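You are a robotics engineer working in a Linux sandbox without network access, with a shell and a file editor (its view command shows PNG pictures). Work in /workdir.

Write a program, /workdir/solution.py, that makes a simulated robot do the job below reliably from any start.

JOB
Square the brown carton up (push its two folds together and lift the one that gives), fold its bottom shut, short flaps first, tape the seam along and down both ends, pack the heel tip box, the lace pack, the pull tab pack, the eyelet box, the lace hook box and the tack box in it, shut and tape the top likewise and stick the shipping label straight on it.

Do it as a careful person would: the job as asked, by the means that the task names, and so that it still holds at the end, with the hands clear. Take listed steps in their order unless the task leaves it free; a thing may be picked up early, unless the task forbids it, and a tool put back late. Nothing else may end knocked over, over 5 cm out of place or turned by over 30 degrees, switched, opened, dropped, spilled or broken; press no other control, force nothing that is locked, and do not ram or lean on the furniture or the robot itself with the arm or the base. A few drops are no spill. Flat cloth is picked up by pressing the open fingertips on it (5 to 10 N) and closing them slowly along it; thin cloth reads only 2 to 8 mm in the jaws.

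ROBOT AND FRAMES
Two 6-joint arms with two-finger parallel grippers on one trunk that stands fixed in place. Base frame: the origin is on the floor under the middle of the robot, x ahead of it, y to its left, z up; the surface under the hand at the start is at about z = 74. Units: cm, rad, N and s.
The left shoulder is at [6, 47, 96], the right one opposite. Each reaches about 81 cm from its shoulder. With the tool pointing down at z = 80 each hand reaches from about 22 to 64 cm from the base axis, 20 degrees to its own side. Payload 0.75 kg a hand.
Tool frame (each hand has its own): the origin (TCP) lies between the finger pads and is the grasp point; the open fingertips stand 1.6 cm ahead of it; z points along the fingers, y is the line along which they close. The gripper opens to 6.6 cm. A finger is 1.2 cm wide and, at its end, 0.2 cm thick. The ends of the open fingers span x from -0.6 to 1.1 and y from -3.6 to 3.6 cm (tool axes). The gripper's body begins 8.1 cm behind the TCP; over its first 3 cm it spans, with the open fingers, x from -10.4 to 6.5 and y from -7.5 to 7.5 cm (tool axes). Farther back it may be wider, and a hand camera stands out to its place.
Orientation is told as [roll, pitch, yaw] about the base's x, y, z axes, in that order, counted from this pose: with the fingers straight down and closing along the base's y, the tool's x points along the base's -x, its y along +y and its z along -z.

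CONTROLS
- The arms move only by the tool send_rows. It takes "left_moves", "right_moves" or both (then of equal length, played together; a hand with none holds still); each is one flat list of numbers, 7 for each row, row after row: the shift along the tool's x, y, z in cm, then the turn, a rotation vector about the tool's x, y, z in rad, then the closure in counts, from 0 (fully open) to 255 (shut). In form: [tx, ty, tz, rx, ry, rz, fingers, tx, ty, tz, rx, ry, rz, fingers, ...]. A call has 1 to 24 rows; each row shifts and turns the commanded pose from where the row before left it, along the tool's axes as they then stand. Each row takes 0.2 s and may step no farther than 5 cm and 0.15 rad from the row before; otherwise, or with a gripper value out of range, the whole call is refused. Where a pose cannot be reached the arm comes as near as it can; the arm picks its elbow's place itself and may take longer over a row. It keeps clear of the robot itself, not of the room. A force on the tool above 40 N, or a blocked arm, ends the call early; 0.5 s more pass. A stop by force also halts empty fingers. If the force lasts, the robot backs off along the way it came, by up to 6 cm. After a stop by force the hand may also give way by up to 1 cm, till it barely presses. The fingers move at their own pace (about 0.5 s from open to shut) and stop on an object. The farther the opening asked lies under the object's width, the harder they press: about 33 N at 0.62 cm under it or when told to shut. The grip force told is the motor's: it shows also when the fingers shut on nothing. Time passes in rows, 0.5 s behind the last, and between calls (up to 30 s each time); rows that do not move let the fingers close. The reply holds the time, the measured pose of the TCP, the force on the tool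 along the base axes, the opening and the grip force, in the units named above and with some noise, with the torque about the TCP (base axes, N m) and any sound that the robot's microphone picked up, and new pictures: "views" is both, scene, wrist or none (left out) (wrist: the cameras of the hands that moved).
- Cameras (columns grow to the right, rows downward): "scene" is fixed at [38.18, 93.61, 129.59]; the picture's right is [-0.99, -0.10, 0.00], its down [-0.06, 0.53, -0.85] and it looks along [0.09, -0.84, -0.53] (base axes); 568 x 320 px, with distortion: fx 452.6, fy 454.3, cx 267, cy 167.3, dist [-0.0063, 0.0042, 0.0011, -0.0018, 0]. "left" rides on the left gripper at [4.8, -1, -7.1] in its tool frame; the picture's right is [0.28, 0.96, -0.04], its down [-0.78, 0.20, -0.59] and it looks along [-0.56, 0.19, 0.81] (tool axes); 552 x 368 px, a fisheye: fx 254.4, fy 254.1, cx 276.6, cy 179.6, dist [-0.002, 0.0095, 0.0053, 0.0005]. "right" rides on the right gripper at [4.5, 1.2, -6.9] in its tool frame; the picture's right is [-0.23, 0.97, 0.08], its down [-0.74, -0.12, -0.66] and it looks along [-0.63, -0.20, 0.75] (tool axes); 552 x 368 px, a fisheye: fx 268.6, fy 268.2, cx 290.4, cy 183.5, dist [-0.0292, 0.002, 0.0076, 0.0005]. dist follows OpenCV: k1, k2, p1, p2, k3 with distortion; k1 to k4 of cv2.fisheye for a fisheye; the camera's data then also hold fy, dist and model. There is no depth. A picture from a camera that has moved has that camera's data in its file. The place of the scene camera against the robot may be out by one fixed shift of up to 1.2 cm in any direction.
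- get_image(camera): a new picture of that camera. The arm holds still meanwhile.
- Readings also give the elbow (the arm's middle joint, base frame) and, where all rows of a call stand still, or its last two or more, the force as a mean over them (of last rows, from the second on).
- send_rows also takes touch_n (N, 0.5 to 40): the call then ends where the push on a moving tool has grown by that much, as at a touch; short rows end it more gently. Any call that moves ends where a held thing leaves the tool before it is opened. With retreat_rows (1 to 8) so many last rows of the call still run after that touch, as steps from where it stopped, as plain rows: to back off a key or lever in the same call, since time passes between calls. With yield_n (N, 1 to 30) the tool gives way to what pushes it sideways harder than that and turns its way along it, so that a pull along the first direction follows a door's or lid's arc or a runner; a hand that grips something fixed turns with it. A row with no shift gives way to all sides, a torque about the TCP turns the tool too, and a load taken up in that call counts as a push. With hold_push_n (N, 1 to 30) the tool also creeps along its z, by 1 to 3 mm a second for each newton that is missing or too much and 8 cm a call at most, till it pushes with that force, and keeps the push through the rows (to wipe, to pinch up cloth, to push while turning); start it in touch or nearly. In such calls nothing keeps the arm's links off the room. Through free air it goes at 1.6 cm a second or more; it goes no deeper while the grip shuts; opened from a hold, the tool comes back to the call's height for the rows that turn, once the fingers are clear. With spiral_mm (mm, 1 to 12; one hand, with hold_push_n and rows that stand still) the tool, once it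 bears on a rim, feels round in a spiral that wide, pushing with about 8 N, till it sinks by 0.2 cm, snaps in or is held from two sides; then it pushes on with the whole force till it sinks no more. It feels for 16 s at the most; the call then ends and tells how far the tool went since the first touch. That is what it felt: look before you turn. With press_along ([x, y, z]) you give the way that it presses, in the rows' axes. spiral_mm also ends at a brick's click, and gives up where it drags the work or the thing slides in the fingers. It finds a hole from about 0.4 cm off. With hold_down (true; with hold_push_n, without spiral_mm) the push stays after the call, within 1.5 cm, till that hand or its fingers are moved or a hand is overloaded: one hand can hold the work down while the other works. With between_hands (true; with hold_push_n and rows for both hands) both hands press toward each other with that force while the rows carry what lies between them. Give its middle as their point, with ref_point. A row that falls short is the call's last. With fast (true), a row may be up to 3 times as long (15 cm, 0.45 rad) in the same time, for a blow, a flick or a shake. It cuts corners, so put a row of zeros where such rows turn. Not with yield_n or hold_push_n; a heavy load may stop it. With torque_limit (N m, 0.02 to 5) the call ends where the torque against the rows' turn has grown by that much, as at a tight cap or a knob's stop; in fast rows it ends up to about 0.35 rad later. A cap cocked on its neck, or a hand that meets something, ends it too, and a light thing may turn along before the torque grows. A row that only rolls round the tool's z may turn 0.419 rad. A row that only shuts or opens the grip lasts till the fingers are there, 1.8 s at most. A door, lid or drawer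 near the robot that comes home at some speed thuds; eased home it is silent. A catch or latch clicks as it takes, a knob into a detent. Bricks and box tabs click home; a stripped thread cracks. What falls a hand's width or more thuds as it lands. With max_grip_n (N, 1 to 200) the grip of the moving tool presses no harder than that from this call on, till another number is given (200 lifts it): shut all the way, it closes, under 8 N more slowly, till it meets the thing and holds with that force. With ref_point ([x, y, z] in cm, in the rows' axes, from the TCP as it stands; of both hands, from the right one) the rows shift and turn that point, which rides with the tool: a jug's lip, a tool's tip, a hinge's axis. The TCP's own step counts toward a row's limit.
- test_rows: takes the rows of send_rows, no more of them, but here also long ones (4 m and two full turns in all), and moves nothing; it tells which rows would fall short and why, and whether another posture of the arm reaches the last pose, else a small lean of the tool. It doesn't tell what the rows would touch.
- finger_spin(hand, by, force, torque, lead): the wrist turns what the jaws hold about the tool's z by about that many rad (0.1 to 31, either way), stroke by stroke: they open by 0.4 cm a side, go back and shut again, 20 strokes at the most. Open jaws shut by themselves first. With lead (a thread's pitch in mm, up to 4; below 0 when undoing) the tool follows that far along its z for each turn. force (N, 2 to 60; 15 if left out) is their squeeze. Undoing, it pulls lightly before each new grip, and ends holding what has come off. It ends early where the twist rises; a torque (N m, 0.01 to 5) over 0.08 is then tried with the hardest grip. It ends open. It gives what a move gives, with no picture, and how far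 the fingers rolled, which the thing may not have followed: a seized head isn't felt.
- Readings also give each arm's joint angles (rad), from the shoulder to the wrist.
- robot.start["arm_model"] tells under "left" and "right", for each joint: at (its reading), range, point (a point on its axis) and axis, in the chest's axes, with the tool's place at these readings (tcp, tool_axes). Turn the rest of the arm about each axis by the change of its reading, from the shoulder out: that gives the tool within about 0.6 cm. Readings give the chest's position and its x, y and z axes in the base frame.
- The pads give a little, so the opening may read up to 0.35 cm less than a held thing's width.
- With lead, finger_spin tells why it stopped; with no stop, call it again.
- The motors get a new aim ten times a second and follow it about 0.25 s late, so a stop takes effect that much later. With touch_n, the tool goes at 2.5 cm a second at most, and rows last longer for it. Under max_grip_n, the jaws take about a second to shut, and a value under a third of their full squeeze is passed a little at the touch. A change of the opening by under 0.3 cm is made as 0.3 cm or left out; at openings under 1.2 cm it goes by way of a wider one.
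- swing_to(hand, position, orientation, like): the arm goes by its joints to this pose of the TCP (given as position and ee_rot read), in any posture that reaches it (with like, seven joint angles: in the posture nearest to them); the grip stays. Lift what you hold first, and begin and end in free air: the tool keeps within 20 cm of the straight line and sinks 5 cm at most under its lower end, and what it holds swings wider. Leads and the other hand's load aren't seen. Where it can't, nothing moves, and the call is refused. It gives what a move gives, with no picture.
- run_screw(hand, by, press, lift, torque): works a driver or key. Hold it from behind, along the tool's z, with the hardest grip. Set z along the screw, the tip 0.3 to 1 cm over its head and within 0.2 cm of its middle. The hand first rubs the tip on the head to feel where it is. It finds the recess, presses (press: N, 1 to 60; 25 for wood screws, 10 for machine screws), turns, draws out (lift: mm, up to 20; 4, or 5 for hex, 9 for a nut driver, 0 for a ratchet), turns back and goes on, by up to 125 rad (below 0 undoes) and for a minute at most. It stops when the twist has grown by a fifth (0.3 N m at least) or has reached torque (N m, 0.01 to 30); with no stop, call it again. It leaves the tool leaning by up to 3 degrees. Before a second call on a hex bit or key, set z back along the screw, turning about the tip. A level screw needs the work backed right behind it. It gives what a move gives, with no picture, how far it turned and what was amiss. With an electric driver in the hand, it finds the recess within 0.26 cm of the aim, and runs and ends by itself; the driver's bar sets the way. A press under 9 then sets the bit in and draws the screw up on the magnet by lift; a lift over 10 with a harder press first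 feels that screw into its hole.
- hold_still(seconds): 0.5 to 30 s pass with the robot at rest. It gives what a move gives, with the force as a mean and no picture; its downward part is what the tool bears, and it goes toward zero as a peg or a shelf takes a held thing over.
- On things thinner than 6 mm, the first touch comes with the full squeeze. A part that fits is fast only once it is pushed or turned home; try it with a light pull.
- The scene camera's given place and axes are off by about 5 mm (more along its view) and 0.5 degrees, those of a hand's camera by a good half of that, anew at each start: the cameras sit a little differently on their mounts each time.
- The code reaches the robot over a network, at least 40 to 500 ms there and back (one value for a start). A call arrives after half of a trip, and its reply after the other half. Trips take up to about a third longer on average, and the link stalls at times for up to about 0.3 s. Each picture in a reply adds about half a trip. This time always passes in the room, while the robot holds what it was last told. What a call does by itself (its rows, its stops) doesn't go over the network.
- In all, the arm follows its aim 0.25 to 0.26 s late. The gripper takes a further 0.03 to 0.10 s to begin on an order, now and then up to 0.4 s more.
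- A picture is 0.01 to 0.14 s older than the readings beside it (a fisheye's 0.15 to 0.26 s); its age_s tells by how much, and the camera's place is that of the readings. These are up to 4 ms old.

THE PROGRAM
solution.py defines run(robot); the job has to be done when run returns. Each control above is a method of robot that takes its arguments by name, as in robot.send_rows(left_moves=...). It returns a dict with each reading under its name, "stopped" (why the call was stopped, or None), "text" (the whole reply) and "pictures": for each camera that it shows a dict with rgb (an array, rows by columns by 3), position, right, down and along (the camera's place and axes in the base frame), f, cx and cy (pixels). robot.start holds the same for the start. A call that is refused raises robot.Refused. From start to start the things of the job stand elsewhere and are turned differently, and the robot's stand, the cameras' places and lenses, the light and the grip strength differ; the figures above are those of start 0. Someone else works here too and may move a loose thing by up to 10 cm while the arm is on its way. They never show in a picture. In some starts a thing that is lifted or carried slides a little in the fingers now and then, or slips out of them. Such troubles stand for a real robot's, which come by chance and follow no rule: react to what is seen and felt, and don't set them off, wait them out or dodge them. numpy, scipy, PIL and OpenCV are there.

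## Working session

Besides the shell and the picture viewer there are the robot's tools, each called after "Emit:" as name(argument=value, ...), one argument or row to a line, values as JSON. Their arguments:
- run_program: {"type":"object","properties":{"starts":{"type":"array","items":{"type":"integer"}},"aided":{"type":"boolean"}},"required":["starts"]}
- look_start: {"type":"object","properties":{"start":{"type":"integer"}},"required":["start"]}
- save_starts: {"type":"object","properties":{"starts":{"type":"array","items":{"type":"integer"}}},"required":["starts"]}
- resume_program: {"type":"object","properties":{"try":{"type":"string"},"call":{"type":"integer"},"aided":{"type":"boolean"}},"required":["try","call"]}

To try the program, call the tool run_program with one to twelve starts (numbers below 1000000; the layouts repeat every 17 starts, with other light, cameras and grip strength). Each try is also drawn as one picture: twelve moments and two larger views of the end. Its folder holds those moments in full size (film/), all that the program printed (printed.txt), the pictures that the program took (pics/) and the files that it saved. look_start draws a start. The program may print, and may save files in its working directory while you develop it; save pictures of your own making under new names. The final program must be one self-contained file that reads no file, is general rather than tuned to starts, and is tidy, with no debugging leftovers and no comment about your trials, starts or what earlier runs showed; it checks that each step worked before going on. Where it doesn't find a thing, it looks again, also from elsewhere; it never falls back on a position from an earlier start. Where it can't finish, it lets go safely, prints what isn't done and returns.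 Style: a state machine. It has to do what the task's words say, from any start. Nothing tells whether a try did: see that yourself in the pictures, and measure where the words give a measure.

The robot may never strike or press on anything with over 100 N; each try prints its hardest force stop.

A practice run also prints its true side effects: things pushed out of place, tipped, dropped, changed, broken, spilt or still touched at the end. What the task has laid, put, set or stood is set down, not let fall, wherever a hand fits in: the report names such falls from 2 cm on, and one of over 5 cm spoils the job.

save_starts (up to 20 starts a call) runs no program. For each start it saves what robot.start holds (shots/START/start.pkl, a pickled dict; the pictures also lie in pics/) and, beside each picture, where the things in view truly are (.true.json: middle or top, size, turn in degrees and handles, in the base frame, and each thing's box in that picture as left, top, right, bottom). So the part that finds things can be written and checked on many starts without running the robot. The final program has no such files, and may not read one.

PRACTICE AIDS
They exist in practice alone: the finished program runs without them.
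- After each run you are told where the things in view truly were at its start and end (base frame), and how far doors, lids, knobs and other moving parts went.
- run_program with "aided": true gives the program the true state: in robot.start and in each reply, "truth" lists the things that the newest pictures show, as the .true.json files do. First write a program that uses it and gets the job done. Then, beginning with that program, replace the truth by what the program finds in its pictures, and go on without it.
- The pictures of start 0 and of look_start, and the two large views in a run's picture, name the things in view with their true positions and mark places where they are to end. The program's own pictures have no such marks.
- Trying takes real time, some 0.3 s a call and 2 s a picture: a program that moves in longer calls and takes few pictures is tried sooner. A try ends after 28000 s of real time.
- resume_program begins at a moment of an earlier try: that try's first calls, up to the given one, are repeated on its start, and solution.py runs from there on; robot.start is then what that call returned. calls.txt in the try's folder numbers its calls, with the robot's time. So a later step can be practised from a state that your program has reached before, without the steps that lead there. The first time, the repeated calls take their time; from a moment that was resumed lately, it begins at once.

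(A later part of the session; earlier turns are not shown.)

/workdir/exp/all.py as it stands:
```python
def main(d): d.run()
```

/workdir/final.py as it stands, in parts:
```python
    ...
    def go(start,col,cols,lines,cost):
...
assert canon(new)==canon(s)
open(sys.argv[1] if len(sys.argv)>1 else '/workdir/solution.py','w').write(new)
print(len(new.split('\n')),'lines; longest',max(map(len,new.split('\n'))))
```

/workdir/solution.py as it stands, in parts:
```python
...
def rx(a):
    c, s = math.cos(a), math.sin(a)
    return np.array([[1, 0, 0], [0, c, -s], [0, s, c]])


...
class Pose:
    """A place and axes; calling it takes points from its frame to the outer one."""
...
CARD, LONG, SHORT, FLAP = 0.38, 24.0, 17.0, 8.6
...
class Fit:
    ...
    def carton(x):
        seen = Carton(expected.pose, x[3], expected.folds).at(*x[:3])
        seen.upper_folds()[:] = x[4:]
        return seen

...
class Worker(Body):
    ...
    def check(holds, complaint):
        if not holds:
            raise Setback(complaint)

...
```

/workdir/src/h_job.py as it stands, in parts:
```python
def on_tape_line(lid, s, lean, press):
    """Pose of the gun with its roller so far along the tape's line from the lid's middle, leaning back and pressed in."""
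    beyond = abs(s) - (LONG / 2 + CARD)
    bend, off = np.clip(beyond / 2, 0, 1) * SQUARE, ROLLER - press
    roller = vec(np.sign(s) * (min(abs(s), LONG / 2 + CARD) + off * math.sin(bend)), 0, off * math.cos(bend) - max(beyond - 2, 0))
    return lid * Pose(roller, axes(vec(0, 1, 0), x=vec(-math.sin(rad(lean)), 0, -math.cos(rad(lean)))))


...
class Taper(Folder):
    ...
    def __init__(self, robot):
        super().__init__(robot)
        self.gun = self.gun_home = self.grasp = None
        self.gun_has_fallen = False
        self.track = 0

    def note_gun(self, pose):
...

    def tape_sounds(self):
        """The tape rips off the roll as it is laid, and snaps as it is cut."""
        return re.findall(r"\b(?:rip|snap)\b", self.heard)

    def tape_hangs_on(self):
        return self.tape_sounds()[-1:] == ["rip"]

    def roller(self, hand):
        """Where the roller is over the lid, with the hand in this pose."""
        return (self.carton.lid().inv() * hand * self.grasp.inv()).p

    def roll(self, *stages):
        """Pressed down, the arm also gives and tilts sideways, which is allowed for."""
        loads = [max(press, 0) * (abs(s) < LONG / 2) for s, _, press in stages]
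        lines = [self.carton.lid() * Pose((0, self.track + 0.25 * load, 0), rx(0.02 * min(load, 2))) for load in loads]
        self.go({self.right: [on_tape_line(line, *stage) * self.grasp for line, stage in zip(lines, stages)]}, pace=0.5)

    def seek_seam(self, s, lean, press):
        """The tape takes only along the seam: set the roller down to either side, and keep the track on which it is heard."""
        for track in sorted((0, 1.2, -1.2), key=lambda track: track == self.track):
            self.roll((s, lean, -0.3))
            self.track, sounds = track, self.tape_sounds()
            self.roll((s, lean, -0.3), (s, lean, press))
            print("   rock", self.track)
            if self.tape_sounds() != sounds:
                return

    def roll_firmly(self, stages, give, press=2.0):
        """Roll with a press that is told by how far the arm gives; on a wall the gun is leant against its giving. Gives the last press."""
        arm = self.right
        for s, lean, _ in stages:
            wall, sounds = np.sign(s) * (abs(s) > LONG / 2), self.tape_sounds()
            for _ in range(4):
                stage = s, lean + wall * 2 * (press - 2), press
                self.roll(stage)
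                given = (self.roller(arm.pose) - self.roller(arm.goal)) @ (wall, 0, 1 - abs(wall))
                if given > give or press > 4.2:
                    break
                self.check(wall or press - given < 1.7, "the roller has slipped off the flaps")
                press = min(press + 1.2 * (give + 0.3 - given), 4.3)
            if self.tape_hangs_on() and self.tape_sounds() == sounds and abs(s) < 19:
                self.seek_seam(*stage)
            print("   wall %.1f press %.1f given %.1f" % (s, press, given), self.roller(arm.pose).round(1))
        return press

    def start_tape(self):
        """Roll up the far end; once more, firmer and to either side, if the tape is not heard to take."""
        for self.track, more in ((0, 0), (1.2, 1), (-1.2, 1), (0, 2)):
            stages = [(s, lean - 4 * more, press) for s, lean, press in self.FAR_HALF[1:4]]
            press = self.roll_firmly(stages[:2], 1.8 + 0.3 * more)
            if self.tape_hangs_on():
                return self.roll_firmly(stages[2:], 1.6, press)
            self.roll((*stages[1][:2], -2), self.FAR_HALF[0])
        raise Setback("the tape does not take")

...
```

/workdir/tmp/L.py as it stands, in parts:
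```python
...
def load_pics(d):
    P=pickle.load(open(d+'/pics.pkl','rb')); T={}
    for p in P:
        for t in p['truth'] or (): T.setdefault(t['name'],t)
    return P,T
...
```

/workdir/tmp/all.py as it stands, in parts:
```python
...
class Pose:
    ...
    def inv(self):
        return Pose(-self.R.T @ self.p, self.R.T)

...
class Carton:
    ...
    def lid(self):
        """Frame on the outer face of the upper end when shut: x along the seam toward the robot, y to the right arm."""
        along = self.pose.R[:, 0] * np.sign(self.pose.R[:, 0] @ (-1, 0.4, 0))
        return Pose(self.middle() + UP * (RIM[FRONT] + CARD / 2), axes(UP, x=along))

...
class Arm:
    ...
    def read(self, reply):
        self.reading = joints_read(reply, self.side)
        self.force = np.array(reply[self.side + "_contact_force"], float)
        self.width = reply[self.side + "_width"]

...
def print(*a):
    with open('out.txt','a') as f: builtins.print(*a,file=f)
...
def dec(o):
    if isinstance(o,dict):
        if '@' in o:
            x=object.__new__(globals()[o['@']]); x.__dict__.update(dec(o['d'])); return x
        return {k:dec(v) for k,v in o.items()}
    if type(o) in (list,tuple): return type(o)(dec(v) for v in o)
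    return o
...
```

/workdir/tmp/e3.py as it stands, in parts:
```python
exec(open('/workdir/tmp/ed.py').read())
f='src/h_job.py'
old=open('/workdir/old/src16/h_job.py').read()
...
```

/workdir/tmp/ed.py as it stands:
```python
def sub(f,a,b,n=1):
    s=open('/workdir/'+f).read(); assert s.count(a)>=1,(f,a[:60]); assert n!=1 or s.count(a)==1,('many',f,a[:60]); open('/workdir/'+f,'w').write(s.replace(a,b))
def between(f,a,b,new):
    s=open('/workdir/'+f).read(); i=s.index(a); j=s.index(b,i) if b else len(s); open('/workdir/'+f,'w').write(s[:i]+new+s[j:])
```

View /workdir/tmp/m.png

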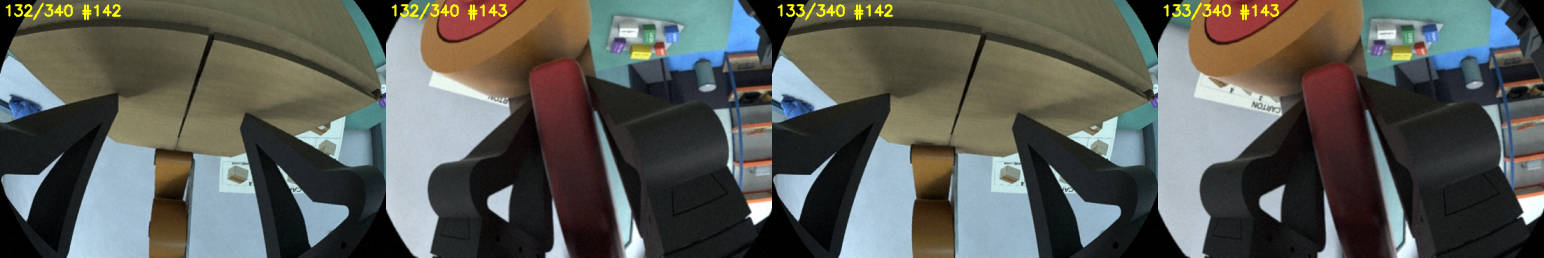

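```bash
cd /workdir && cat tmp/rips.py tmp/rol.py exp/tp5.py; for r in $(seq 108 123); do python3 tmp/rips.py $r 2>/dev/null | cut -c1-200; done; grep -c "rx(0.0" runs/1[012]*/solution.py | tr '\n' ' ' | sed 's/runs\///g; s/\/solution.py//g'
```

```text
import sys,re,glob
for pat in sys.argv[1:]:
  for f in sorted(glob.glob('runs/%s*/out.txt'%pat)):
    t=open(f).read()
    for seg in re.split(r'(?m)^== ',t):
        if not seg.startswith('tape') or 'begin run_tape' not in seg: continue
        n=int(re.search(r'#(\d+)',seg)[1]); seg=seg[seg.index('begin run_tape'):]
        out='';cur=''
        for l in seg.split('\n'):
            if 'heard' in l: cur+=''.join({'rip':'r','snap':'S'}[w] for w in re.findall(r'\b(rip|snap)\b',l))
            m=re.search(r'wall (\S+) press',l)
            if m: out+=' %g:%-3s'%(float(m[1]),cur); cur=''
            m=re.search(r'rock (\S+)',l)
            if m: cur+='(%s)'%m[1]
        tp=re.search(r'tape \[(.*?)\]',seg)
        print(f[5:8],f[14:17],n,out,cur,'%.2f'%min(map(float,tp[1].split(','))) if tp else 'X')
import sys,re
import numpy as np
V=lambda s:np.array([float(x) for x in s.split()])
for run in sys.argv[1:]:
    print(run); h=''
    for l in open('runs/%s/out.txt'%run):
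        if 'heard' in l: h=l.split('heard:')[1].strip()
        m=re.search(r'#(\d+) (\S+) roller goal\[(.*?)\] e\[(.*?)\] F\[(.*?)\] w(\S+) gun\[(.*?)\]\[(.*?)\] box\[(.*?)\] r\[(.*?)\] \[(.*?)\]',l)
        if m and float(m[2].split('/')[1])>1.5:
            p=V(m[3])+V(m[4]); c,hd=V(m[7]),V(m[8]); b=V(m[9]); r=V(m[10])
            y=p[1]+c[1]+1.5*(c[1]-hd[1])-b[1]-np.radians(r[2])*p[0]
            print(' %-10s y %.1f  c%s h%s w%s %s'%(m[2],y,c,hd,m[6],h))
        if m: h=''
def main(d):
    for a in d.arms.values(): a.read(d.reply); d.anchor(a)
    d.pic('scene','left','right'); d.carton=d.true_carton() or d.carton; d.doubts=[]; d.see_carton()
    n=[0]
    def until():
        n[0]+=1; return n[0]>1
    d.until=until
    roll=d.roll
    def r(*st):
        roll(*st); gunchk(d,'%.1f/%.1f'%(st[-1][0],st[-1][2]))
    Dev.roll=lambda s,*st: r(*st)
    see=d.see_grasp
    def sg():
        see(); k=1 if d.taped else -1; d.hold_gun(Pose((0,0,0 if d.taped else -1.0))*d.grasp)
    d.see_grasp=sg
    d.until=lambda: d.state!="tape"
    d.give_up=lambda:None
    d.snap=lambda:None
    d.run()
108 328 479  -20:r   -17.5:Sr  -15:r   -11:r   -8:r    X
112 329 164  -20:    -17.5:r   -15:r   -11:    -8:    0:S   6:    11:    15.2:    17.3:    19.5:     X
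113 324 428  -20:r   -17.5:rSrr -15:r   -11:r   -8:r   0:rr  6:rr  11:rr  15.2:r   17.3:    19.5:    S 0.04
115 324 428  -20:r   -17.5:Sr  -15:r   -11:r   -7:r   -3.5:r   0:r   3.7:r   7.4:rr  11:r   15.2:rr  17.3:r   19.5:Sr  S 1.00
116 324 428  -20:rr  -17.5:rSr -15:r   -10.1:r   -7:r   -3.5:r   0:r   3.7:r   7.4:r   11:r   15.2:rr  17.3:r(3.5) 19.5:Sr  S 1.00
117 329 164  -20:    -17.5:r   -15:r   -10.8:r   -7:r   -3.5:r   0:r   3.7:r   7.4:rr  11:r   15.2:rrr 17.3:r   19.5:    S 0.79
118 324 428  -20:r   -17.5:Srr -15:r(1.2) -10.9:r   -7:r   -3.5:r   0:r   3.7:r   7.4:r   11:r   15.2:rr  17.3:rSr 19.5:r   SrS 1.00
119 329 164  -20:    -17.5:r   -15:r   -10.4:r   -7:r   -3.5:r   0:r   3.7:r   7.4:r   11:rr  15.2:r   17.3:r   19.5:    S 0.96
120 328 488  -20:r   -17.5:Sr  -15:r   -9.8:r   -7:r   -3.5:r   0:r   3.7:r   7.4:r   11:rr  15.2:r   17.3:rr  19.5:Sr  S 1.00
121 329 164  -20:    -17.5:r   -15:r   -10.6:r(1.2) -7:r   -3.5:r   0:r   3.7:r   7.4:r   11:r   15.2:rr  17.3:r   19.5:    S 0.96
123 332 149  -20:    -17.5:r   -15:r   -11:r   -7:r   -3.5:r   0:r   3.7:r   7.4:r   11:rr  15.2:r   17.3:r   19.5:    S 1.00
123 332 426  -20:r   -17.5:Sr  -15:r   -10.7:r   -7:r   -3.5:r   0:r   3.7:r   7.4:r   11:rr  15.2:rr  17.3:r   19.5:Sr  SrS 1.00
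123 333 149  -20:    -17.5:r   -15:r   -10.9:r   -7:r   -3.5:r   0:r   3.7:r   7.4:r   11:rr  15.2:rr  17.3:r   19.5:    S 0.96
123 333 405  -20:r   -17.5:Sr  -15:r   -11:r   -7:r   -3.5:r   0:r   3.7:r   7.4:r   11:rr  15.2:r   17.3:r   19.5:Sr  SrSrS 1.00
123 338 147  -20:    -17.5:r   -15:r   -10.9:r   -7:r   -3.5:r   0:r   3.7:r   7.4:r   11:rr  15.2:r   17.3:r   19.5:    S 1.00
123 338 399  -20:r   -17.5:Sr  -15:r   -10.3:r   -7:r   -3.5:r   0:r   3.7:r   7.4:r   11:rr  15.2:r   17.3:r   19.5:Sr  SrS 1.00
123 340 140  -20:    -17.5:r   -15:r   -10.8:r   -7:r   -3.5:r   0:r   3.7:rr  7.4:rr  11:rr  15.2:r   17.3:r   19.5:    S 0.96
123 340 402  -20:r   -17.5:Sr  -15:rr  -10.8:(1.2)(-1.2)(0) -7:r   -3.5:r   0:r   3.7:r   7.4:r   11:rr  15.2:r   17.3:r   19.5:Sr  rS 1.00
123 341 179  -20:    -17.5:     X
123 341 239  -20:    -17.5:r   -15:r   -10.1:r(1.2)(-1.2)(0) -7:r   -3.5:r   0:r   3.7:r   7.4:r   11:rr  15.2:r   17.3:r   19.5:    S 0.96
100_start315:0 101_start311:0 102_start315:0 103_start311:0 104_start315:0 105_start315:0 106_start318:0 106_start319:0 106_start320:0 106_start321:0 106_start322:0 106_start323:0 106_start324:0 106_start325:0 106_start326:0 106_start327:0 106_start328:0 106_start329:0 107_start320:0 107_start322:0 107_start323:0 107_start324:0 107_start328:0 107_start329:0 108_start328:0 109_start329:0 110_start329:0 111_start329:0 112_start329:0 113_start324:0 114_start329:0 115_start324:0 116_start324:0 117_start329:0 118_start324:1 119_start329:1 120_start328:1 121_start329:1 122_start330:1 122_start331:1 122_start332:1 122_start333:1 122_start334:1 122_start335:1 122_start336:1 122_start337:1 122_start338:1 122_start339:1 122_start340:1 122_start341:1 123_start332:1 123_start333:1 123_start338:1 123_start340:1 123_start341:1 124_start332:1 125_start332:1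 126_start332:1 127_start332:1 128_start332:1 129_start332:1 
```

```bash
cd /workdir && cat > tmp/tl.py <<'E'
exec(open('/workdir/tmp/L.py').read())
for run in sys.argv[1:]:
    P,T=load_pics(glob.glob('/workdir/runs/%s*'%run)[0]); o=''
    for p in P:
        g=[t for t in p['truth'] or () if t['name']=='red tape gun']
        if 'gunchk' in p['tag'] and g:
            L=dec(p['carton']).lid().inv(); c,h=L(g[0]['centre']+p['off']),L(g[0]['handles'][0]+p['off'])
            r=(L*dec(p['arms'])['right'].pose*dec(p['grasp']).inv()).p
            if abs(r[0])<12 and r[2]>0.3:
                lean=(h[1]-c[1])/9.4; o+=' %.0f:%.0fdeg/y%.1f'%(r[0],np.degrees(lean),c[1]-14.1*lean)
    print(run,o)
E
python3 tmp/tl.py 113 115 116 117 118 119 120 121 130
```

```text
113  -11:1deg/y-0.2 -11:2deg/y-0.1 -9:2deg/y0.2 -0:2deg/y0.2 6:3deg/y-0.0 10:0deg/y0.5
115  -11:0deg/y-0.1 -11:-0deg/y-0.1 -8:-1deg/y0.2 -4:-1deg/y0.2 -0:-1deg/y0.3 3:-0deg/y0.0 7:-0deg/y0.2 10:-0deg/y-0.3
116  -10:7deg/y-0.9 -10:6deg/y-1.0 -8:5deg/y-0.5 -4:5deg/y-0.7 -0:5deg/y-0.5 3:5deg/y-0.5 7:6deg/y-0.7 10:4deg/y-0.5
117  -11:-6deg/y0.3 -11:-7deg/y0.4 -8:-8deg/y1.2 -4:-9deg/y1.3 -0:-8deg/y1.3 3:-8deg/y1.1 7:-8deg/y1.4 10:-8deg/y1.4
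118  -11:0deg/y-0.4 -11:-0deg/y-0.5 -8:-0deg/y-0.3 -4:-0deg/y-0.3 -1:-1deg/y-0.2 3:-0deg/y-0.3 7:-0deg/y-0.2 10:-0deg/y-0.5
119  -10:3deg/y-0.1 -11:2deg/y-0.0 -8:2deg/y0.8 -4:2deg/y0.9 -0:1deg/y0.8 4:1deg/y1.1 7:0deg/y1.1 11:1deg/y1.2
120  -10:2deg/y-0.5 -10:0deg/y-0.6 -8:-0deg/y-0.1 -4:-0deg/y0.1 -0:-0deg/y-0.0 3:-0deg/y-0.2 7:0deg/y-0.4 10:0deg/y-0.6
121  -11:0deg/y-1.4 -11:-0deg/y-1.5 -10:0deg/y-1.1 -11:-1deg/y-0.1 -8:-1deg/y0.4 -4:-1deg/y0.4 -0:-1deg/y0.5 3:-1deg/y0.4 7:-1deg/y0.5 10:-1deg/y0.8
130  -11:0deg/y-0.1 -11:-1deg/y0.1 -8:-2deg/y0.7 -4:-1deg/y0.6 -0:-1deg/y0.7 3:-1deg/y0.3 7:-1deg/y0.1 10:-1deg/y0.0
```

```bash
cd /workdir && python3 - <<'E'
exec(open('tmp/ed.py').read())
f='src/h_job.py'
if 'def rips' not in open(f).read():
    between(f,'    def roll(self, *stages):','    def start_tape','''    def roll(self, *stages):
        """Pressed down, the arm also gives sideways, which is allowed for."""
        lines = [self.carton.lid() * Pose((0, self.track + 0.25 * max(press, 0) * (abs(s) < LONG / 2), 0)) for s, _, press in stages]
        self.go({self.right: [on_tape_line(line, *stage) * self.grasp for line, stage in zip(lines, stages)]}, pace=0.5)

    def seek_seam(self, s, lean, press):
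        """The tape takes only along the seam: set the roller down to either side, and keep the track on which it is heard."""
        for track in sorted((0, 1.2, -1.2), key=lambda track: track == self.track):
            if self.rips() == self.rips_before:
                self.roll((s, lean, -0.6))
                self.track = track
                self.roll((s, lean, -0.6), (s, lean, press))
                print("   rock", self.track)

    def roll_firmly(self, stages, give, press=2.0):
        """Roll with a press that is told by how far the arm gives; on a wall the gun is leant against its giving. Gives the last press.

        The tape has to be heard in each stage, unless it has got ahead in the one before.
        """
        arm = self.right
        for s, lean, _ in stages:
            wall, ahead = np.sign(s) * (abs(s) > LONG / 2), self.rips() > self.rips_before + 1
            self.rips_before = self.rips()
            for _ in range(4):
                stage = s, lean + wall * 2 * (press - 2), press
                self.roll(stage)
                given = (self.roller(arm.pose) - self.roller(arm.goal)) @ (wall, 0, 1 - abs(wall))
                if given > give or press > 4.2:
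                    break
                self.check(wall or press - given < 1.7, "the roller has slipped off the flaps")
                press = min(press + 1.2 * (give + 0.3 - given), 4.3)
            if self.tape_hangs_on() and not ahead and abs(s) < 19:
                self.seek_seam(*stage)
            print("   wall %.1f press %.1f given %.1f" % (s, press, given), self.roller(arm.pose).round(1))
        return press

''')
    sub(f,'''    def tape_sounds(self):
        """The tape rips off the roll as it is laid, and snaps as it is cut."""
        return re.findall(r"\\b(?:rip|snap)\\b", self.heard)

    def tape_hangs_on(self):
        return self.tape_sounds()[-1:] == ["rip"]
''','''    def tape_sounds(self):
        """The tape rips off the roll as it is laid, and snaps as it is cut."""
        return re.findall(r"\\b(?:rip|snap)\\b", self.heard)

    def rips(self):
        return self.tape_sounds().count("rip")

    def tape_hangs_on(self):
        return self.tape_sounds()[-1:] == ["rip"]
''')
    sub(f,'        self.track = 0\n','        self.track = self.rips_before = 0\n')
E
grep -n "rips\|tape_sounds" src/h_job.py; python3 final.py && wc solution.py && python3 -m pyflakes solution.py 2>&1 | head; cp solution.py old/final_134.py; rm -rf old/src18; cp -r src old/src18
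```

```text
28:        self.track = self.rips_before = 0
174:    def tape_sounds(self):
175:        """The tape rips off the roll as it is laid, and snaps as it is cut."""
178:    def rips(self):
179:        return self.tape_sounds().count("rip")
182:        return self.tape_sounds()[-1:] == ["rip"]
196:            if self.rips() == self.rips_before:
209:            wall, ahead = np.sign(s) * (abs(s) > LONG / 2), self.rips() > self.rips_before + 1
210:            self.rips_before = self.rips()
2569 lines; longest 120
  2568  16147 131945 solution.py
python3.13: No module named pyflakes
```

Emit:
run_program(
  starts=[342,343,344,345,346,347,348,349,350,351,352,353],
)

```text
start 342: the program ran to its end; ended at 1383 s after 585 calls; force stops 0; side effects: none; picture: runs/134_start342/film.png
truly, at the start (base frame, cm): brown carton middle [41.2, 12.5, 74.2], turned -68.0 degrees; heel tip box middle [36.1, 32.2, 76.4], turned -55.0 degrees; brown carton inside top [37.1, 10.8, 82.9], turned -68.0 degrees; lace pack middle [32.8, 41.7, 75.8], turned -18.0 degrees; pull tab pack middle [27.5, 29.2, 75.7], turned 12.0 degrees; eyelet box middle [26.4, 37.2, 76.1], turned 135.0 degrees; lace hook box middle [42.3, 42.5, 76.1], turned 169.0 degrees; tack box middle [44.7, 34.8, 76.0], turned 39.0 degrees; shipping label middle [71.9, -32.7, 81.6], turned -95.0 degrees; brown carton front bottom flap middle [32.5, 9.0, 74.2], turned to 0.0 degrees (shut 90.0, open 0.0); brown carton left bottom flap middle [31.5, 12.4, 74.9], turned to 0.0 degrees (shut 90.0, open 0.0); brown carton back bottom flap middle [38.9, -6.8, 75.2], turned to 0.0 degrees (shut 90.0, open 0.0); spares board middle [34.7, 36.5, 74.3], turned 104.0 degrees; brown carton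 left wall middle [39.9, 15.7, 74.9], turned to 2.0 degrees (shut 90.0, open 0.0); brown carton right bottom flap middle [40.6, -9.9, 74.5], turned to -0.0 degrees (shut 90.0, open 0.0); brown carton back wall middle [47.6, -3.2, 75.2], turned to 178.0 degrees (shut 90.0, open 0.0)
truly, at the end (base frame, cm): brown carton middle [43.8, -1.5, 79.3], turned -31.0 degrees; shipping label middle [37.5, -12.5, 84.5], turned -122.0 degrees; spares board middle [34.7, 36.5, 74.3], turned 104.0 degrees; red tape gun middle [46.5, -34.4, 76.9], turned -10.0 degrees; brown carton back top flap middle [37.3, -12.8, 84.3], turned to 90.2 degrees (shut 90.0, open 0.0); brown carton back wall middle [35.0, -16.5, 79.3], turned to 90.9 degrees (shut 90.0, open 0.0); brown carton right top flap middle [46.1, -13.1, 84.0], turned to 90.0 degrees (shut 90.0, open 0.0); brown carton right wall middle [49.9, -15.3, 79.3], turned to 89.1 degrees (shut 90.0, open 0.0); brown carton back bottom flap middle [37.3, -12.8, 74.2], turned to 90.0 degrees (shut 90.0, open 0.0); brown carton front top flap middle [41.6, -5.2, 84.3], turned to 90.2 degrees (shut 90.0, open 0.0); brown carton left top flap middle [32.7, -4.9, 84.0], turned to 90.0 degrees (shut 90.0, open 0.0)
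truly, parts that move: brown carton front bottom flap turns from 90 (shut) to 0 (open) degrees: 0 at the start, -2.1 to 90.3 on the way, 90 at the end; brown carton left bottom flap turns from 90 (shut) to 0 (open) degrees: 0 at the start, -1.6 to 140.9 on the way, 89.7 at the end; brown carton back bottom flap turns from 90 (shut) to 0 (open) degrees: 0 at the start, 0 to 90.3 on the way, 90 at the end; brown carton left wall turns from 90 (shut) to 0 (open) degrees: 2 at the start, 2 to 95.5 on the way, 89.1 at the end; brown carton right bottom flap turns from 90 (shut) to 0 (open) degrees: -0 at the start, -0 to 143.2 on the way, 89.7 at the end; brown carton back wall turns from 90 (shut) to 0 (open) degrees: 178 at the start, 47.4 to 178 on the way, 90.9 at the end; brown carton left top flap turns from 90 (shut) to 0 (open) degrees: 0 at the start, 0 to 117.9 on the way, 90 at the end; brown carton front top flap turns from 90 (shut) to 0 (open) degrees: 0 at the start, -1.4 to 90.3 on the way, 90.2 at the end
tape: stopped in row 18 (right hand): the held thing left the tool; the commanded pose is now the measured one

start 343: the program ran to its end; ended at 1443 s after 576 calls; force stops 0; side effects: none; picture: runs/134_start343/film.png
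truly, at the start (base frame, cm): brown carton middle [44.0, 9.2, 74.8], turned -90.0 degrees; heel tip box middle [63.6, 41.4, 76.9], turned 78.0 degrees; brown carton inside top [39.5, 9.2, 83.5], turned -90.0 degrees; lace pack middle [52.8, 44.0, 76.5], turned -23.0 degrees; pull tab pack middle [61.2, 32.9, 76.3], turned -13.0 degrees; eyelet box middle [49.2, 34.3, 76.7], turned -102.0 degrees; lace hook box middle [52.1, 51.6, 76.7], turned -94.0 degrees; tack box middle [62.6, 50.8, 76.6], turned 62.0 degrees; shipping label middle [72.4, -27.5, 82.1], turned -101.0 degrees; brown carton back bottom flap middle [34.5, -7.8, 75.8], turned to 0.0 degrees (shut 90.0, open 0.0); brown carton back wall middle [43.9, -7.8, 75.8], turned to 178.0 degrees (shut 90.0, open 0.0); brown carton front bottom flap middle [34.6, 9.2, 74.8], turned to 0.0 degrees (shut 90.0, open 0.0); brown carton left bottom flap middle [35.0, 12.7, 75.5], turned to 0.0 degrees (shut 90.0, open 0.0); brown carton left wall middle [44.0, 12.7, 75.5], turned to 2.0 degrees (shut 90.0, open 0.0); brown carton back top flap middle [53.3, -7.9, 75.8], turned to 0.0 degrees (shut 90.0, open 0.0); brown carton front top flap middle [53.4, 9.1, 74.8], turned to 0.0 degrees (shut 90.0, open 0.0)
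truly, at the end (base frame, cm): brown carton middle [45.6, 3.7, 79.9], turned -29.0 degrees; shipping label middle [39.7, -7.3, 85.1], turned -120.0 degrees; red tape gun middle [49.4, -27.4, 77.5], turned -13.0 degrees; spares board middle [57.7, 42.3, 74.9], turned 174.0 degrees; brown carton back wall middle [37.6, -11.7, 79.9], turned to 91.5 degrees (shut 90.0, open 0.0); brown carton back top flap middle [39.7, -7.9, 84.9], turned to 90.2 degrees (shut 90.0, open 0.0); brown carton right wall middle [52.3, -9.9, 79.9], turned to 88.5 degrees (shut 90.0, open 0.0)
truly, parts that move: brown carton back bottom flap turns from 90 (shut) to 0 (open) degrees: 0 at the start, 0 to 90.3 on the way, 90 at the end; brown carton back wall turns from 90 (shut) to 0 (open) degrees: 178 at the start, 47.8 to 178 on the way, 91.5 at the end; brown carton front bottom flap turns from 90 (shut) to 0 (open) degrees: 0 at the start, -0.5 to 90.3 on the way, 90 at the end; brown carton left bottom flap turns from 90 (shut) to 0 (open) degrees: 0 at the start, -0.3 to 142.1 on the way, 89.7 at the end; brown carton left wall turns from 90 (shut) to 0 (open) degrees: 2 at the start, 2 to 132.2 on the way, 88.5 at the end; brown carton back top flap turns from 90 (shut) to 0 (open) degrees: 0 at the start, -2.8 to 90.3 on the way, 90.2 at the end; brown carton front top flap turns from 90 (shut) to 0 (open) degrees: 0 at the start, -0.2 to 90.6 on the way, 90.2 at the end; brown carton right bottom flap turns from 90 (shut) to 0 (open) degrees: -0 at the start, -0.9 to 142.5 on the way, 89.7 at the end

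start 344: the program ran to its end; ended at 1256 s after 555 calls; force stops 0; side effects: none; picture: runs/134_start344/film.png
truly, at the start (base frame, cm): brown carton middle [50.0, 11.5, 74.9], turned -107.0 degrees; heel tip box middle [67.0, 30.0, 77.1], turned 53.0 degrees; brown carton inside top [45.8, 12.8, 83.6], turned -107.0 degrees; lace pack middle [65.6, 40.6, 76.6], turned -86.0 degrees; pull tab pack middle [58.7, 31.2, 76.4], turned 83.0 degrees; eyelet box middle [57.4, 41.4, 76.9], turned -148.0 degrees; lace hook box middle [72.4, 41.0, 76.9], turned 9.0 degrees; tack box middle [75.5, 29.5, 76.8], turned 78.0 degrees; shipping label middle [66.8, -41.3, 82.2], turned -96.0 degrees; brown carton back bottom flap middle [36.0, -1.9, 75.9], turned to 0.0 degrees (shut 90.0, open 0.0); brown carton back wall middle [44.9, -4.8, 75.9], turned to 178.0 degrees (shut 90.0, open 0.0); brown carton front bottom flap middle [41.1, 14.3, 74.9], turned to 0.0 degrees (shut 90.0, open 0.0); brown carton back top flap middle [53.9, -7.6, 75.9], turned to 0.0 degrees (shut 90.0, open 0.0); brown carton left bottom flap middle [42.5, 17.5, 75.6], turned to 0.0 degrees (shut 90.0, open 0.0); brown carton left wall middle [51.1, 14.8, 75.6], turned to 2.0 degrees (shut 90.0, open 0.0); brown carton front top flap middle [59.0, 8.6, 74.9], turned to 0.0 degrees (shut 90.0, open 0.0)
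truly, at the end (base frame, cm): brown carton middle [51.8, 0.2, 80.0], turned -34.0 degrees; shipping label middle [44.9, -9.7, 85.2], turned -123.0 degrees; red tape gun middle [44.4, -34.1, 77.6], turned 31.0 degrees; brown carton back wall middle [42.3, -14.3, 80.0], turned to 91.1 degrees (shut 90.0, open 0.0); brown carton back top flap middle [44.7, -10.7, 85.0], turned to 90.2 degrees (shut 90.0, open 0.0); label feeder middle [69.4, -41.5, 78.5], turned -96.0 degrees; spares board middle [66.2, 35.6, 75.0], turned 97.0 degrees; brown carton back bottom flap middle [44.7, -10.7, 74.9], turned to 90.0 degrees (shut 90.0, open 0.0); brown carton left top flap middle [40.6, -2.6, 84.6], turned to 90.0 degrees (shut 90.0, open 0.0)
truly, parts that move: brown carton back bottom flap turns from 90 (shut) to 0 (open) degrees: 0 at the start, 0 to 90.3 on the way, 90 at the end; brown carton back wall turns from 90 (shut) to 0 (open) degrees: 178 at the start, 48.5 to 178 on the way, 91.1 at the end; brown carton front bottom flap turns from 90 (shut) to 0 (open) degrees: 0 at the start, -1.6 to 90.3 on the way, 90 at the end; brown carton back top flap turns from 90 (shut) to 0 (open) degrees: 0 at the start, 0 to 90.6 on the way, 90.2 at the end; brown carton left bottom flap turns from 90 (shut) to 0 (open) degrees: 0 at the start, -0.9 to 141.5 on the way, 89.7 at the end; brown carton left wall turns from 90 (shut) to 0 (open) degrees: 2 at the start, 2 to 131.5 on the way, 88.9 at the end; brown carton front top flap turns from 90 (shut) to 0 (open) degrees: 0 at the start, -0.9 to 90.3 on the way, 90.2 at the end; brown carton right top flap turns from 90 (shut) to 0 (open) degrees: -0 at the start, -0 to 118.4 on the way, 90 at the end

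start 345: the program ran to its end; ended at 1357 s after 533 calls; force stops 0; side effects: none; picture: runs/134_start345/film.png
truly, at the start (base frame, cm): brown carton middle [42.7, 4.2, 74.4], turned -98.0 degrees; heel tip box middle [54.4, 40.7, 76.5], turned 25.0 degrees; brown carton inside top [38.3, 4.8, 83.1], turned -98.0 degrees; lace pack middle [43.9, 37.4, 76.0], turned -160.0 degrees; pull tab pack middle [56.5, 32.9, 75.9], turned 22.0 degrees; eyelet box middle [52.6, 47.8, 76.2], turned 138.0 degrees; lace hook box middle [44.2, 29.9, 76.2], turned -51.0 degrees; tack box middle [41.1, 43.4, 76.2], turned -111.0 degrees; shipping label middle [76.8, -35.9, 81.7], turned -56.0 degrees; brown carton back bottom flap middle [31.0, -11.3, 75.4], turned to 0.0 degrees (shut 90.0, open 0.0); brown carton front bottom flap middle [33.4, 5.5, 74.4], turned to 0.0 degrees (shut 90.0, open 0.0); brown carton back wall middle [40.3, -12.6, 75.4], turned to 178.0 degrees (shut 90.0, open 0.0); brown carton left bottom flap middle [34.3, 8.9, 75.1], turned to 0.0 degrees (shut 90.0, open 0.0); spares board middle [48.4, 38.0, 74.5], turned -160.0 degrees; brown carton left wall middle [43.2, 7.7, 75.1], turned to 2.0 degrees (shut 90.0, open 0.0); brown carton back top flap middle [49.6, -14.0, 75.4], turned to 0.0 degrees (shut 90.0, open 0.0)
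truly, at the end (base frame, cm): brown carton middle [43.7, -1.6, 79.5], turned -27.0 degrees; shipping label middle [38.1, -12.5, 84.7], turned -117.0 degrees; spares board middle [48.4, 38.0, 74.5], turned -160.0 degrees; red tape gun middle [53.3, -35.8, 77.1], turned 44.0 degrees; brown carton back top flap middle [38.2, -13.4, 84.5], turned to 90.2 degrees (shut 90.0, open 0.0); brown carton back wall middle [36.2, -17.3, 79.5], turned to 91.6 degrees (shut 90.0, open 0.0); brown carton right top flap middle [46.9, -13.1, 84.1], turned to 90.0 degrees (shut 90.0, open 0.0); brown carton right wall middle [50.8, -15.0, 79.5], turned to 88.4 degrees (shut 90.0, open 0.0); brown carton left top flap middle [33.0, -5.8, 84.1], turned to 90.0 degrees (shut 90.0, open 0.0); brown carton front top flap middle [41.7, -5.4, 84.5], turned to 90.3 degrees (shut 90.0, open 0.0)
truly, parts that move: brown carton back bottom flap turns from 90 (shut) to 0 (open) degrees: 0 at the start, 0 to 90.3 on the way, 90 at the end; brown carton front bottom flap turns from 90 (shut) to 0 (open) degrees: 0 at the start, 0 to 90.3 on the way, 90 at the end; brown carton back wall turns from 90 (shut) to 0 (open) degrees: 178 at the start, 48.5 to 178 on the way, 91.6 at the end; brown carton left bottom flap turns from 90 (shut) to 0 (open) degrees: 0 at the start, -0.5 to 142.7 on the way, 89.7 at the end; brown carton left wall turns from 90 (shut) to 0 (open) degrees: 2 at the start, 2 to 131.5 on the way, 88.4 at the end; brown carton back top flap turns from 90 (shut) to 0 (open) degrees: 0 at the start, -2.4 to 90.3 on the way, 90.2 at the end; brown carton right wall turns from 90 (shut) to 0 (open) degrees: 2 at the start, 2 to 90.5 on the way, 88.4 at the end; brown carton right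 top flap turns from 90 (shut) to 0 (open) degrees: -0 at the start, -0 to 120.1 on the way, 90 at the end

start 346: the program ran to its end; ended at 1194 s after 514 calls; force stops 25, the hardest at 40 N; side effects: order gun is still touched; picture: runs/134_start346/film.png
truly, at the start (base frame, cm): brown carton middle [34.5, 18.2, 73.8], turned -72.0 degrees; heel tip box middle [35.0, 46.7, 75.9], turned -81.0 degrees; brown carton inside top [30.3, 16.8, 82.5], turned -72.0 degrees; lace pack middle [43.7, 47.9, 75.6], turned -6.0 degrees; pull tab pack middle [33.4, 55.6, 75.4], turned -150.0 degrees; eyelet box middle [45.6, 57.7, 75.6], turned 49.0 degrees; lace hook box middle [45.4, 40.2, 75.6], turned 60.0 degrees; tack box middle [35.0, 39.5, 75.6], turned -3.0 degrees; shipping label middle [64.0, -24.4, 81.2], turned -61.0 degrees; brown carton back bottom flap middle [30.7, -0.9, 74.8], turned to 0.0 degrees (shut 90.0, open 0.0); brown carton right bottom flap middle [32.2, -4.1, 74.1], turned to -0.0 degrees (shut 90.0, open 0.0); brown carton back wall middle [39.7, 2.0, 74.8], turned to 178.0 degrees (shut 90.0, open 0.0); brown carton front bottom flap middle [25.6, 15.3, 73.8], turned to 0.0 degrees (shut 90.0, open 0.0); brown carton right wall middle [40.7, -1.4, 74.1], turned to 2.0 degrees (shut 90.0, open 0.0); brown carton left bottom flap middle [24.9, 18.8, 74.5], turned to 0.0 degrees (shut 90.0, open 0.0); spares board middle [39.6, 48.1, 74.0], turned -1.0 degrees
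truly, at the end (base frame, cm): brown carton middle [43.3, 10.7, 78.9], turned -23.0 degrees; brown carton inside top [39.9, 2.7, 74.4], turned -23.0 degrees; tack box middle [37.0, -0.4, 75.3], turned 68.0 degrees; shipping label middle [64.0, -24.4, 81.2], turned -61.0 degrees; red tape gun middle [28.4, 5.6, 96.0], turned -114.0 degrees; brown carton front top flap middle [41.6, 6.7, 84.0], turned to 90.1 degrees (shut 90.0, open 0.0); brown carton left top flap middle [32.8, 5.7, 83.6], turned to 89.8 degrees (shut 90.0, open 0.0); brown carton right top flap middle [47.3, -0.4, 83.6], turned to 89.8 degrees (shut 90.0, open 0.0); brown carton back top flap middle [38.4, -1.4, 84.0], turned to 90.1 degrees (shut 90.0, open 0.0); brown carton left wall middle [28.8, 7.3, 78.9], turned to 89.4 degrees (shut 90.0, open 0.0); brown carton left bottom flap middle [32.8, 5.7, 74.2], turned to 89.7 degrees (shut 90.0, open 0.0); brown carton right wall middle [51.2, -2.1, 78.9], turned to 89.4 degrees (shut 90.0, open 0.0); brown carton back bottom flap middle [38.4, -1.4, 73.8], turned to 90.0 degrees (shut 90.0, open 0.0); brown carton back wall middle [36.7, -5.4, 78.9], turned to 90.6 degrees (shut 90.0, open 0.0); carton leaflet middle [72.3, 11.0, 86.9], turned -83.0 degrees; spares board middle [39.6, 48.1, 74.0], turned -1.0 degrees
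truly, parts that move: brown carton back bottom flap turns from 90 (shut) to 0 (open) degrees: 0 at the start, 0 to 90.3 on the way, 90 at the end; brown carton right bottom flap turns from 90 (shut) to 0 (open) degrees: -0 at the start, -0.2 to 141.9 on the way, 89.7 at the end; brown carton back wall turns from 90 (shut) to 0 (open) degrees: 178 at the start, 47.9 to 178 on the way, 90.6 at the end; brown carton front bottom flap turns from 90 (shut) to 0 (open) degrees: 0 at the start, -0.8 to 90.3 on the way, 90.1 at the end; brown carton right wall turns from 90 (shut) to 0 (open) degrees: 2 at the start, 2 to 132.1 on the way, 89.4 at the end; brown carton left bottom flap turns from 90 (shut) to 0 (open) degrees: 0 at the start, -0.2 to 141.2 on the way, 89.7 at the end; brown carton left top flap turns from 90 (shut) to 0 (open) degrees: 0 at the start, 0 to 121.6 on the way, 89.8 at the end; brown carton left wall turns from 90 (shut) to 0 (open) degrees: 2 at the start, 2 to 132.1 on the way, 89.4 at the end
tape: stopped in row 3 (right hand): the force on the tool passed its limit at 40 N (the readings are from after the stop); the commanded pose is now the measured one
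tape: stopped in row 3 (right hand): the force on the tool passed its limit at 40 N (the readings are from after the stop); the commanded pose is now the measured one
tape: stopped in row 3 (right hand): the force on the tool passed its limit at 40 N (the readings are from after the stop); the commanded pose is now the measured one
tape: stopped in row 3 (right hand): the force on the tool passed its limit at 40 N (the readings are from after the stop); the commanded pose is now the measured one
tape: stopped in row 3 (right hand): the force on the tool passed its limit at 40 N (the readings are from after the stop); the commanded pose is now the measured one
let_go: stopped in row 3 (right hand): the force on the tool passed its limit at 40 N (the readings are from after the stop); the commanded pose is now the measured one
finish: stopped in row 3 (right hand): the force on the tool passed its limit at 40 N (the readings are from after the stop); the commanded pose is now the measured one
Not done: shutting and taping the top, sticking the label on straight

start 347: the program ran to its end; ended at 1189 s after 531 calls; force stops 0; side effects: none; picture: runs/134_start347/film.png
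truly, at the start (base frame, cm): brown carton middle [42.8, -1.3, 73.6], turned -71.0 degrees; heel tip box middle [50.0, 27.8, 75.8], turned 80.0 degrees; brown carton inside top [38.6, -2.8, 82.2], turned -71.0 degrees; lace pack middle [43.2, 35.3, 75.3], turned -54.0 degrees; pull tab pack middle [42.0, 23.4, 75.1], turned 147.0 degrees; eyelet box middle [46.8, 41.9, 75.5], turned 34.0 degrees; lace hook box middle [35.5, 29.6, 75.5], turned -12.0 degrees; tack box middle [56.1, 33.9, 75.4], turned 58.0 degrees; shipping label middle [76.2, -35.3, 80.9], turned -49.0 degrees; spares board middle [44.9, 32.3, 73.7], turned 138.0 degrees; brown carton left bottom flap middle [33.2, -0.9, 74.3], turned to 0.0 degrees (shut 90.0, open 0.0); brown carton front bottom flap middle [33.9, -4.4, 73.6], turned to 0.0 degrees (shut 90.0, open 0.0); brown carton left wall middle [41.7, 2.0, 74.3], turned to 2.0 degrees (shut 90.0, open 0.0); brown carton back bottom flap middle [39.5, -20.4, 74.6], turned to 0.0 degrees (shut 90.0, open 0.0); brown carton left top flap middle [50.2, 4.9, 74.3], turned to 0.0 degrees (shut 90.0, open 0.0); brown carton right bottom flap middle [41.0, -23.6, 73.9], turned to -0.0 degrees (shut 90.0, open 0.0)
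truly, at the end (base frame, cm): brown carton middle [43.9, -0.8, 78.6], turned -27.0 degrees; shipping label middle [38.6, -11.6, 83.9], turned -116.0 degrees; spares board middle [44.9, 32.3, 73.7], turned 138.0 degrees; red tape gun middle [53.1, -37.9, 76.3], turned -8.0 degrees; brown carton back top flap middle [38.2, -12.6, 83.7], turned to 90.2 degrees (shut 90.0, open 0.0); brown carton back wall middle [36.3, -16.4, 78.6], turned to 91.3 degrees (shut 90.0, open 0.0); brown carton right top flap middle [47.0, -12.3, 83.3], turned to 90.0 degrees (shut 90.0, open 0.0); brown carton right wall middle [50.9, -14.2, 78.6], turned to 88.7 degrees (shut 90.0, open 0.0); brown carton back bottom flap middle [38.2, -12.6, 73.6], turned to 90.0 degrees (shut 90.0, open 0.0); brown carton left top flap middle [33.1, -4.9, 83.3], turned to 90.0 degrees (shut 90.0, open 0.0); brown carton front top flap middle [41.9, -4.6, 83.7], turned to 90.2 degrees (shut 90.0, open 0.0)
truly, parts that move: brown carton left bottom flap turns from 90 (shut) to 0 (open) degrees: 0 at the start, -1.9 to 141.5 on the way, 89.7 at the end; brown carton front bottom flap turns from 90 (shut) to 0 (open) degrees: 0 at the start, -0.8 to 90.3 on the way, 90 at the end; brown carton left wall turns from 90 (shut) to 0 (open) degrees: 2 at the start, 2 to 97.1 on the way, 88.7 at the end; brown carton back bottom flap turns from 90 (shut) to 0 (open) degrees: 0 at the start, 0 to 90.3 on the way, 90 at the end; brown carton left top flap turns from 90 (shut) to 0 (open) degrees: 0 at the start, 0 to 122.3 on the way, 90 at the end; brown carton right bottom flap turns from 90 (shut) to 0 (open) degrees: -0 at the start, -2.4 to 141.8 on the way, 89.7 at the end; brown carton right wall turns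 from 90 (shut) to 0 (open) degrees: 2 at the start, 2 to 135 on the way, 88.7 at the end; brown carton back wall turns from 90 (shut) to 0 (open) degrees: 178 at the start, 45 to 178 on the way, 91.3 at the end

start 348: the program ran to its end; ended at 1413 s after 566 calls; force stops 0; side effects: none; picture: runs/134_start348/film.png
truly, at the start (base frame, cm): brown carton middle [43.1, -5.7, 74.8], turned -76.0 degrees; heel tip box middle [51.2, 27.6, 77.0], turned -154.0 degrees; brown carton inside top [38.8, -6.7, 83.4], turned -76.0 degrees; lace pack middle [60.8, 33.3, 76.5], turned 24.0 degrees; pull tab pack middle [48.0, 36.4, 76.3], turned 0.0 degrees; eyelet box middle [52.6, 19.5, 76.8], turned 25.0 degrees; lace hook box middle [62.3, 26.0, 76.8], turned 16.0 degrees; tack box middle [58.5, 41.5, 76.7], turned 172.0 degrees; shipping label middle [77.7, -36.2, 82.1], turned -86.0 degrees; brown carton left bottom flap middle [33.6, -4.4, 75.4], turned to 0.0 degrees (shut 90.0, open 0.0); brown carton front bottom flap middle [34.0, -7.9, 74.8], turned to 0.0 degrees (shut 90.0, open 0.0); brown carton left wall middle [42.3, -2.2, 75.4], turned to 2.0 degrees (shut 90.0, open 0.0); spares board middle [55.3, 31.1, 74.9], turned 19.0 degrees; brown carton left top flap middle [51.0, -0.1, 75.4], turned to 0.0 degrees (shut 90.0, open 0.0); brown carton back bottom flap middle [38.0, -24.4, 75.7], turned to 0.0 degrees (shut 90.0, open 0.0); brown carton front top flap middle [52.2, -3.5, 74.8], turned to 0.0 degrees (shut 90.0, open 0.0)
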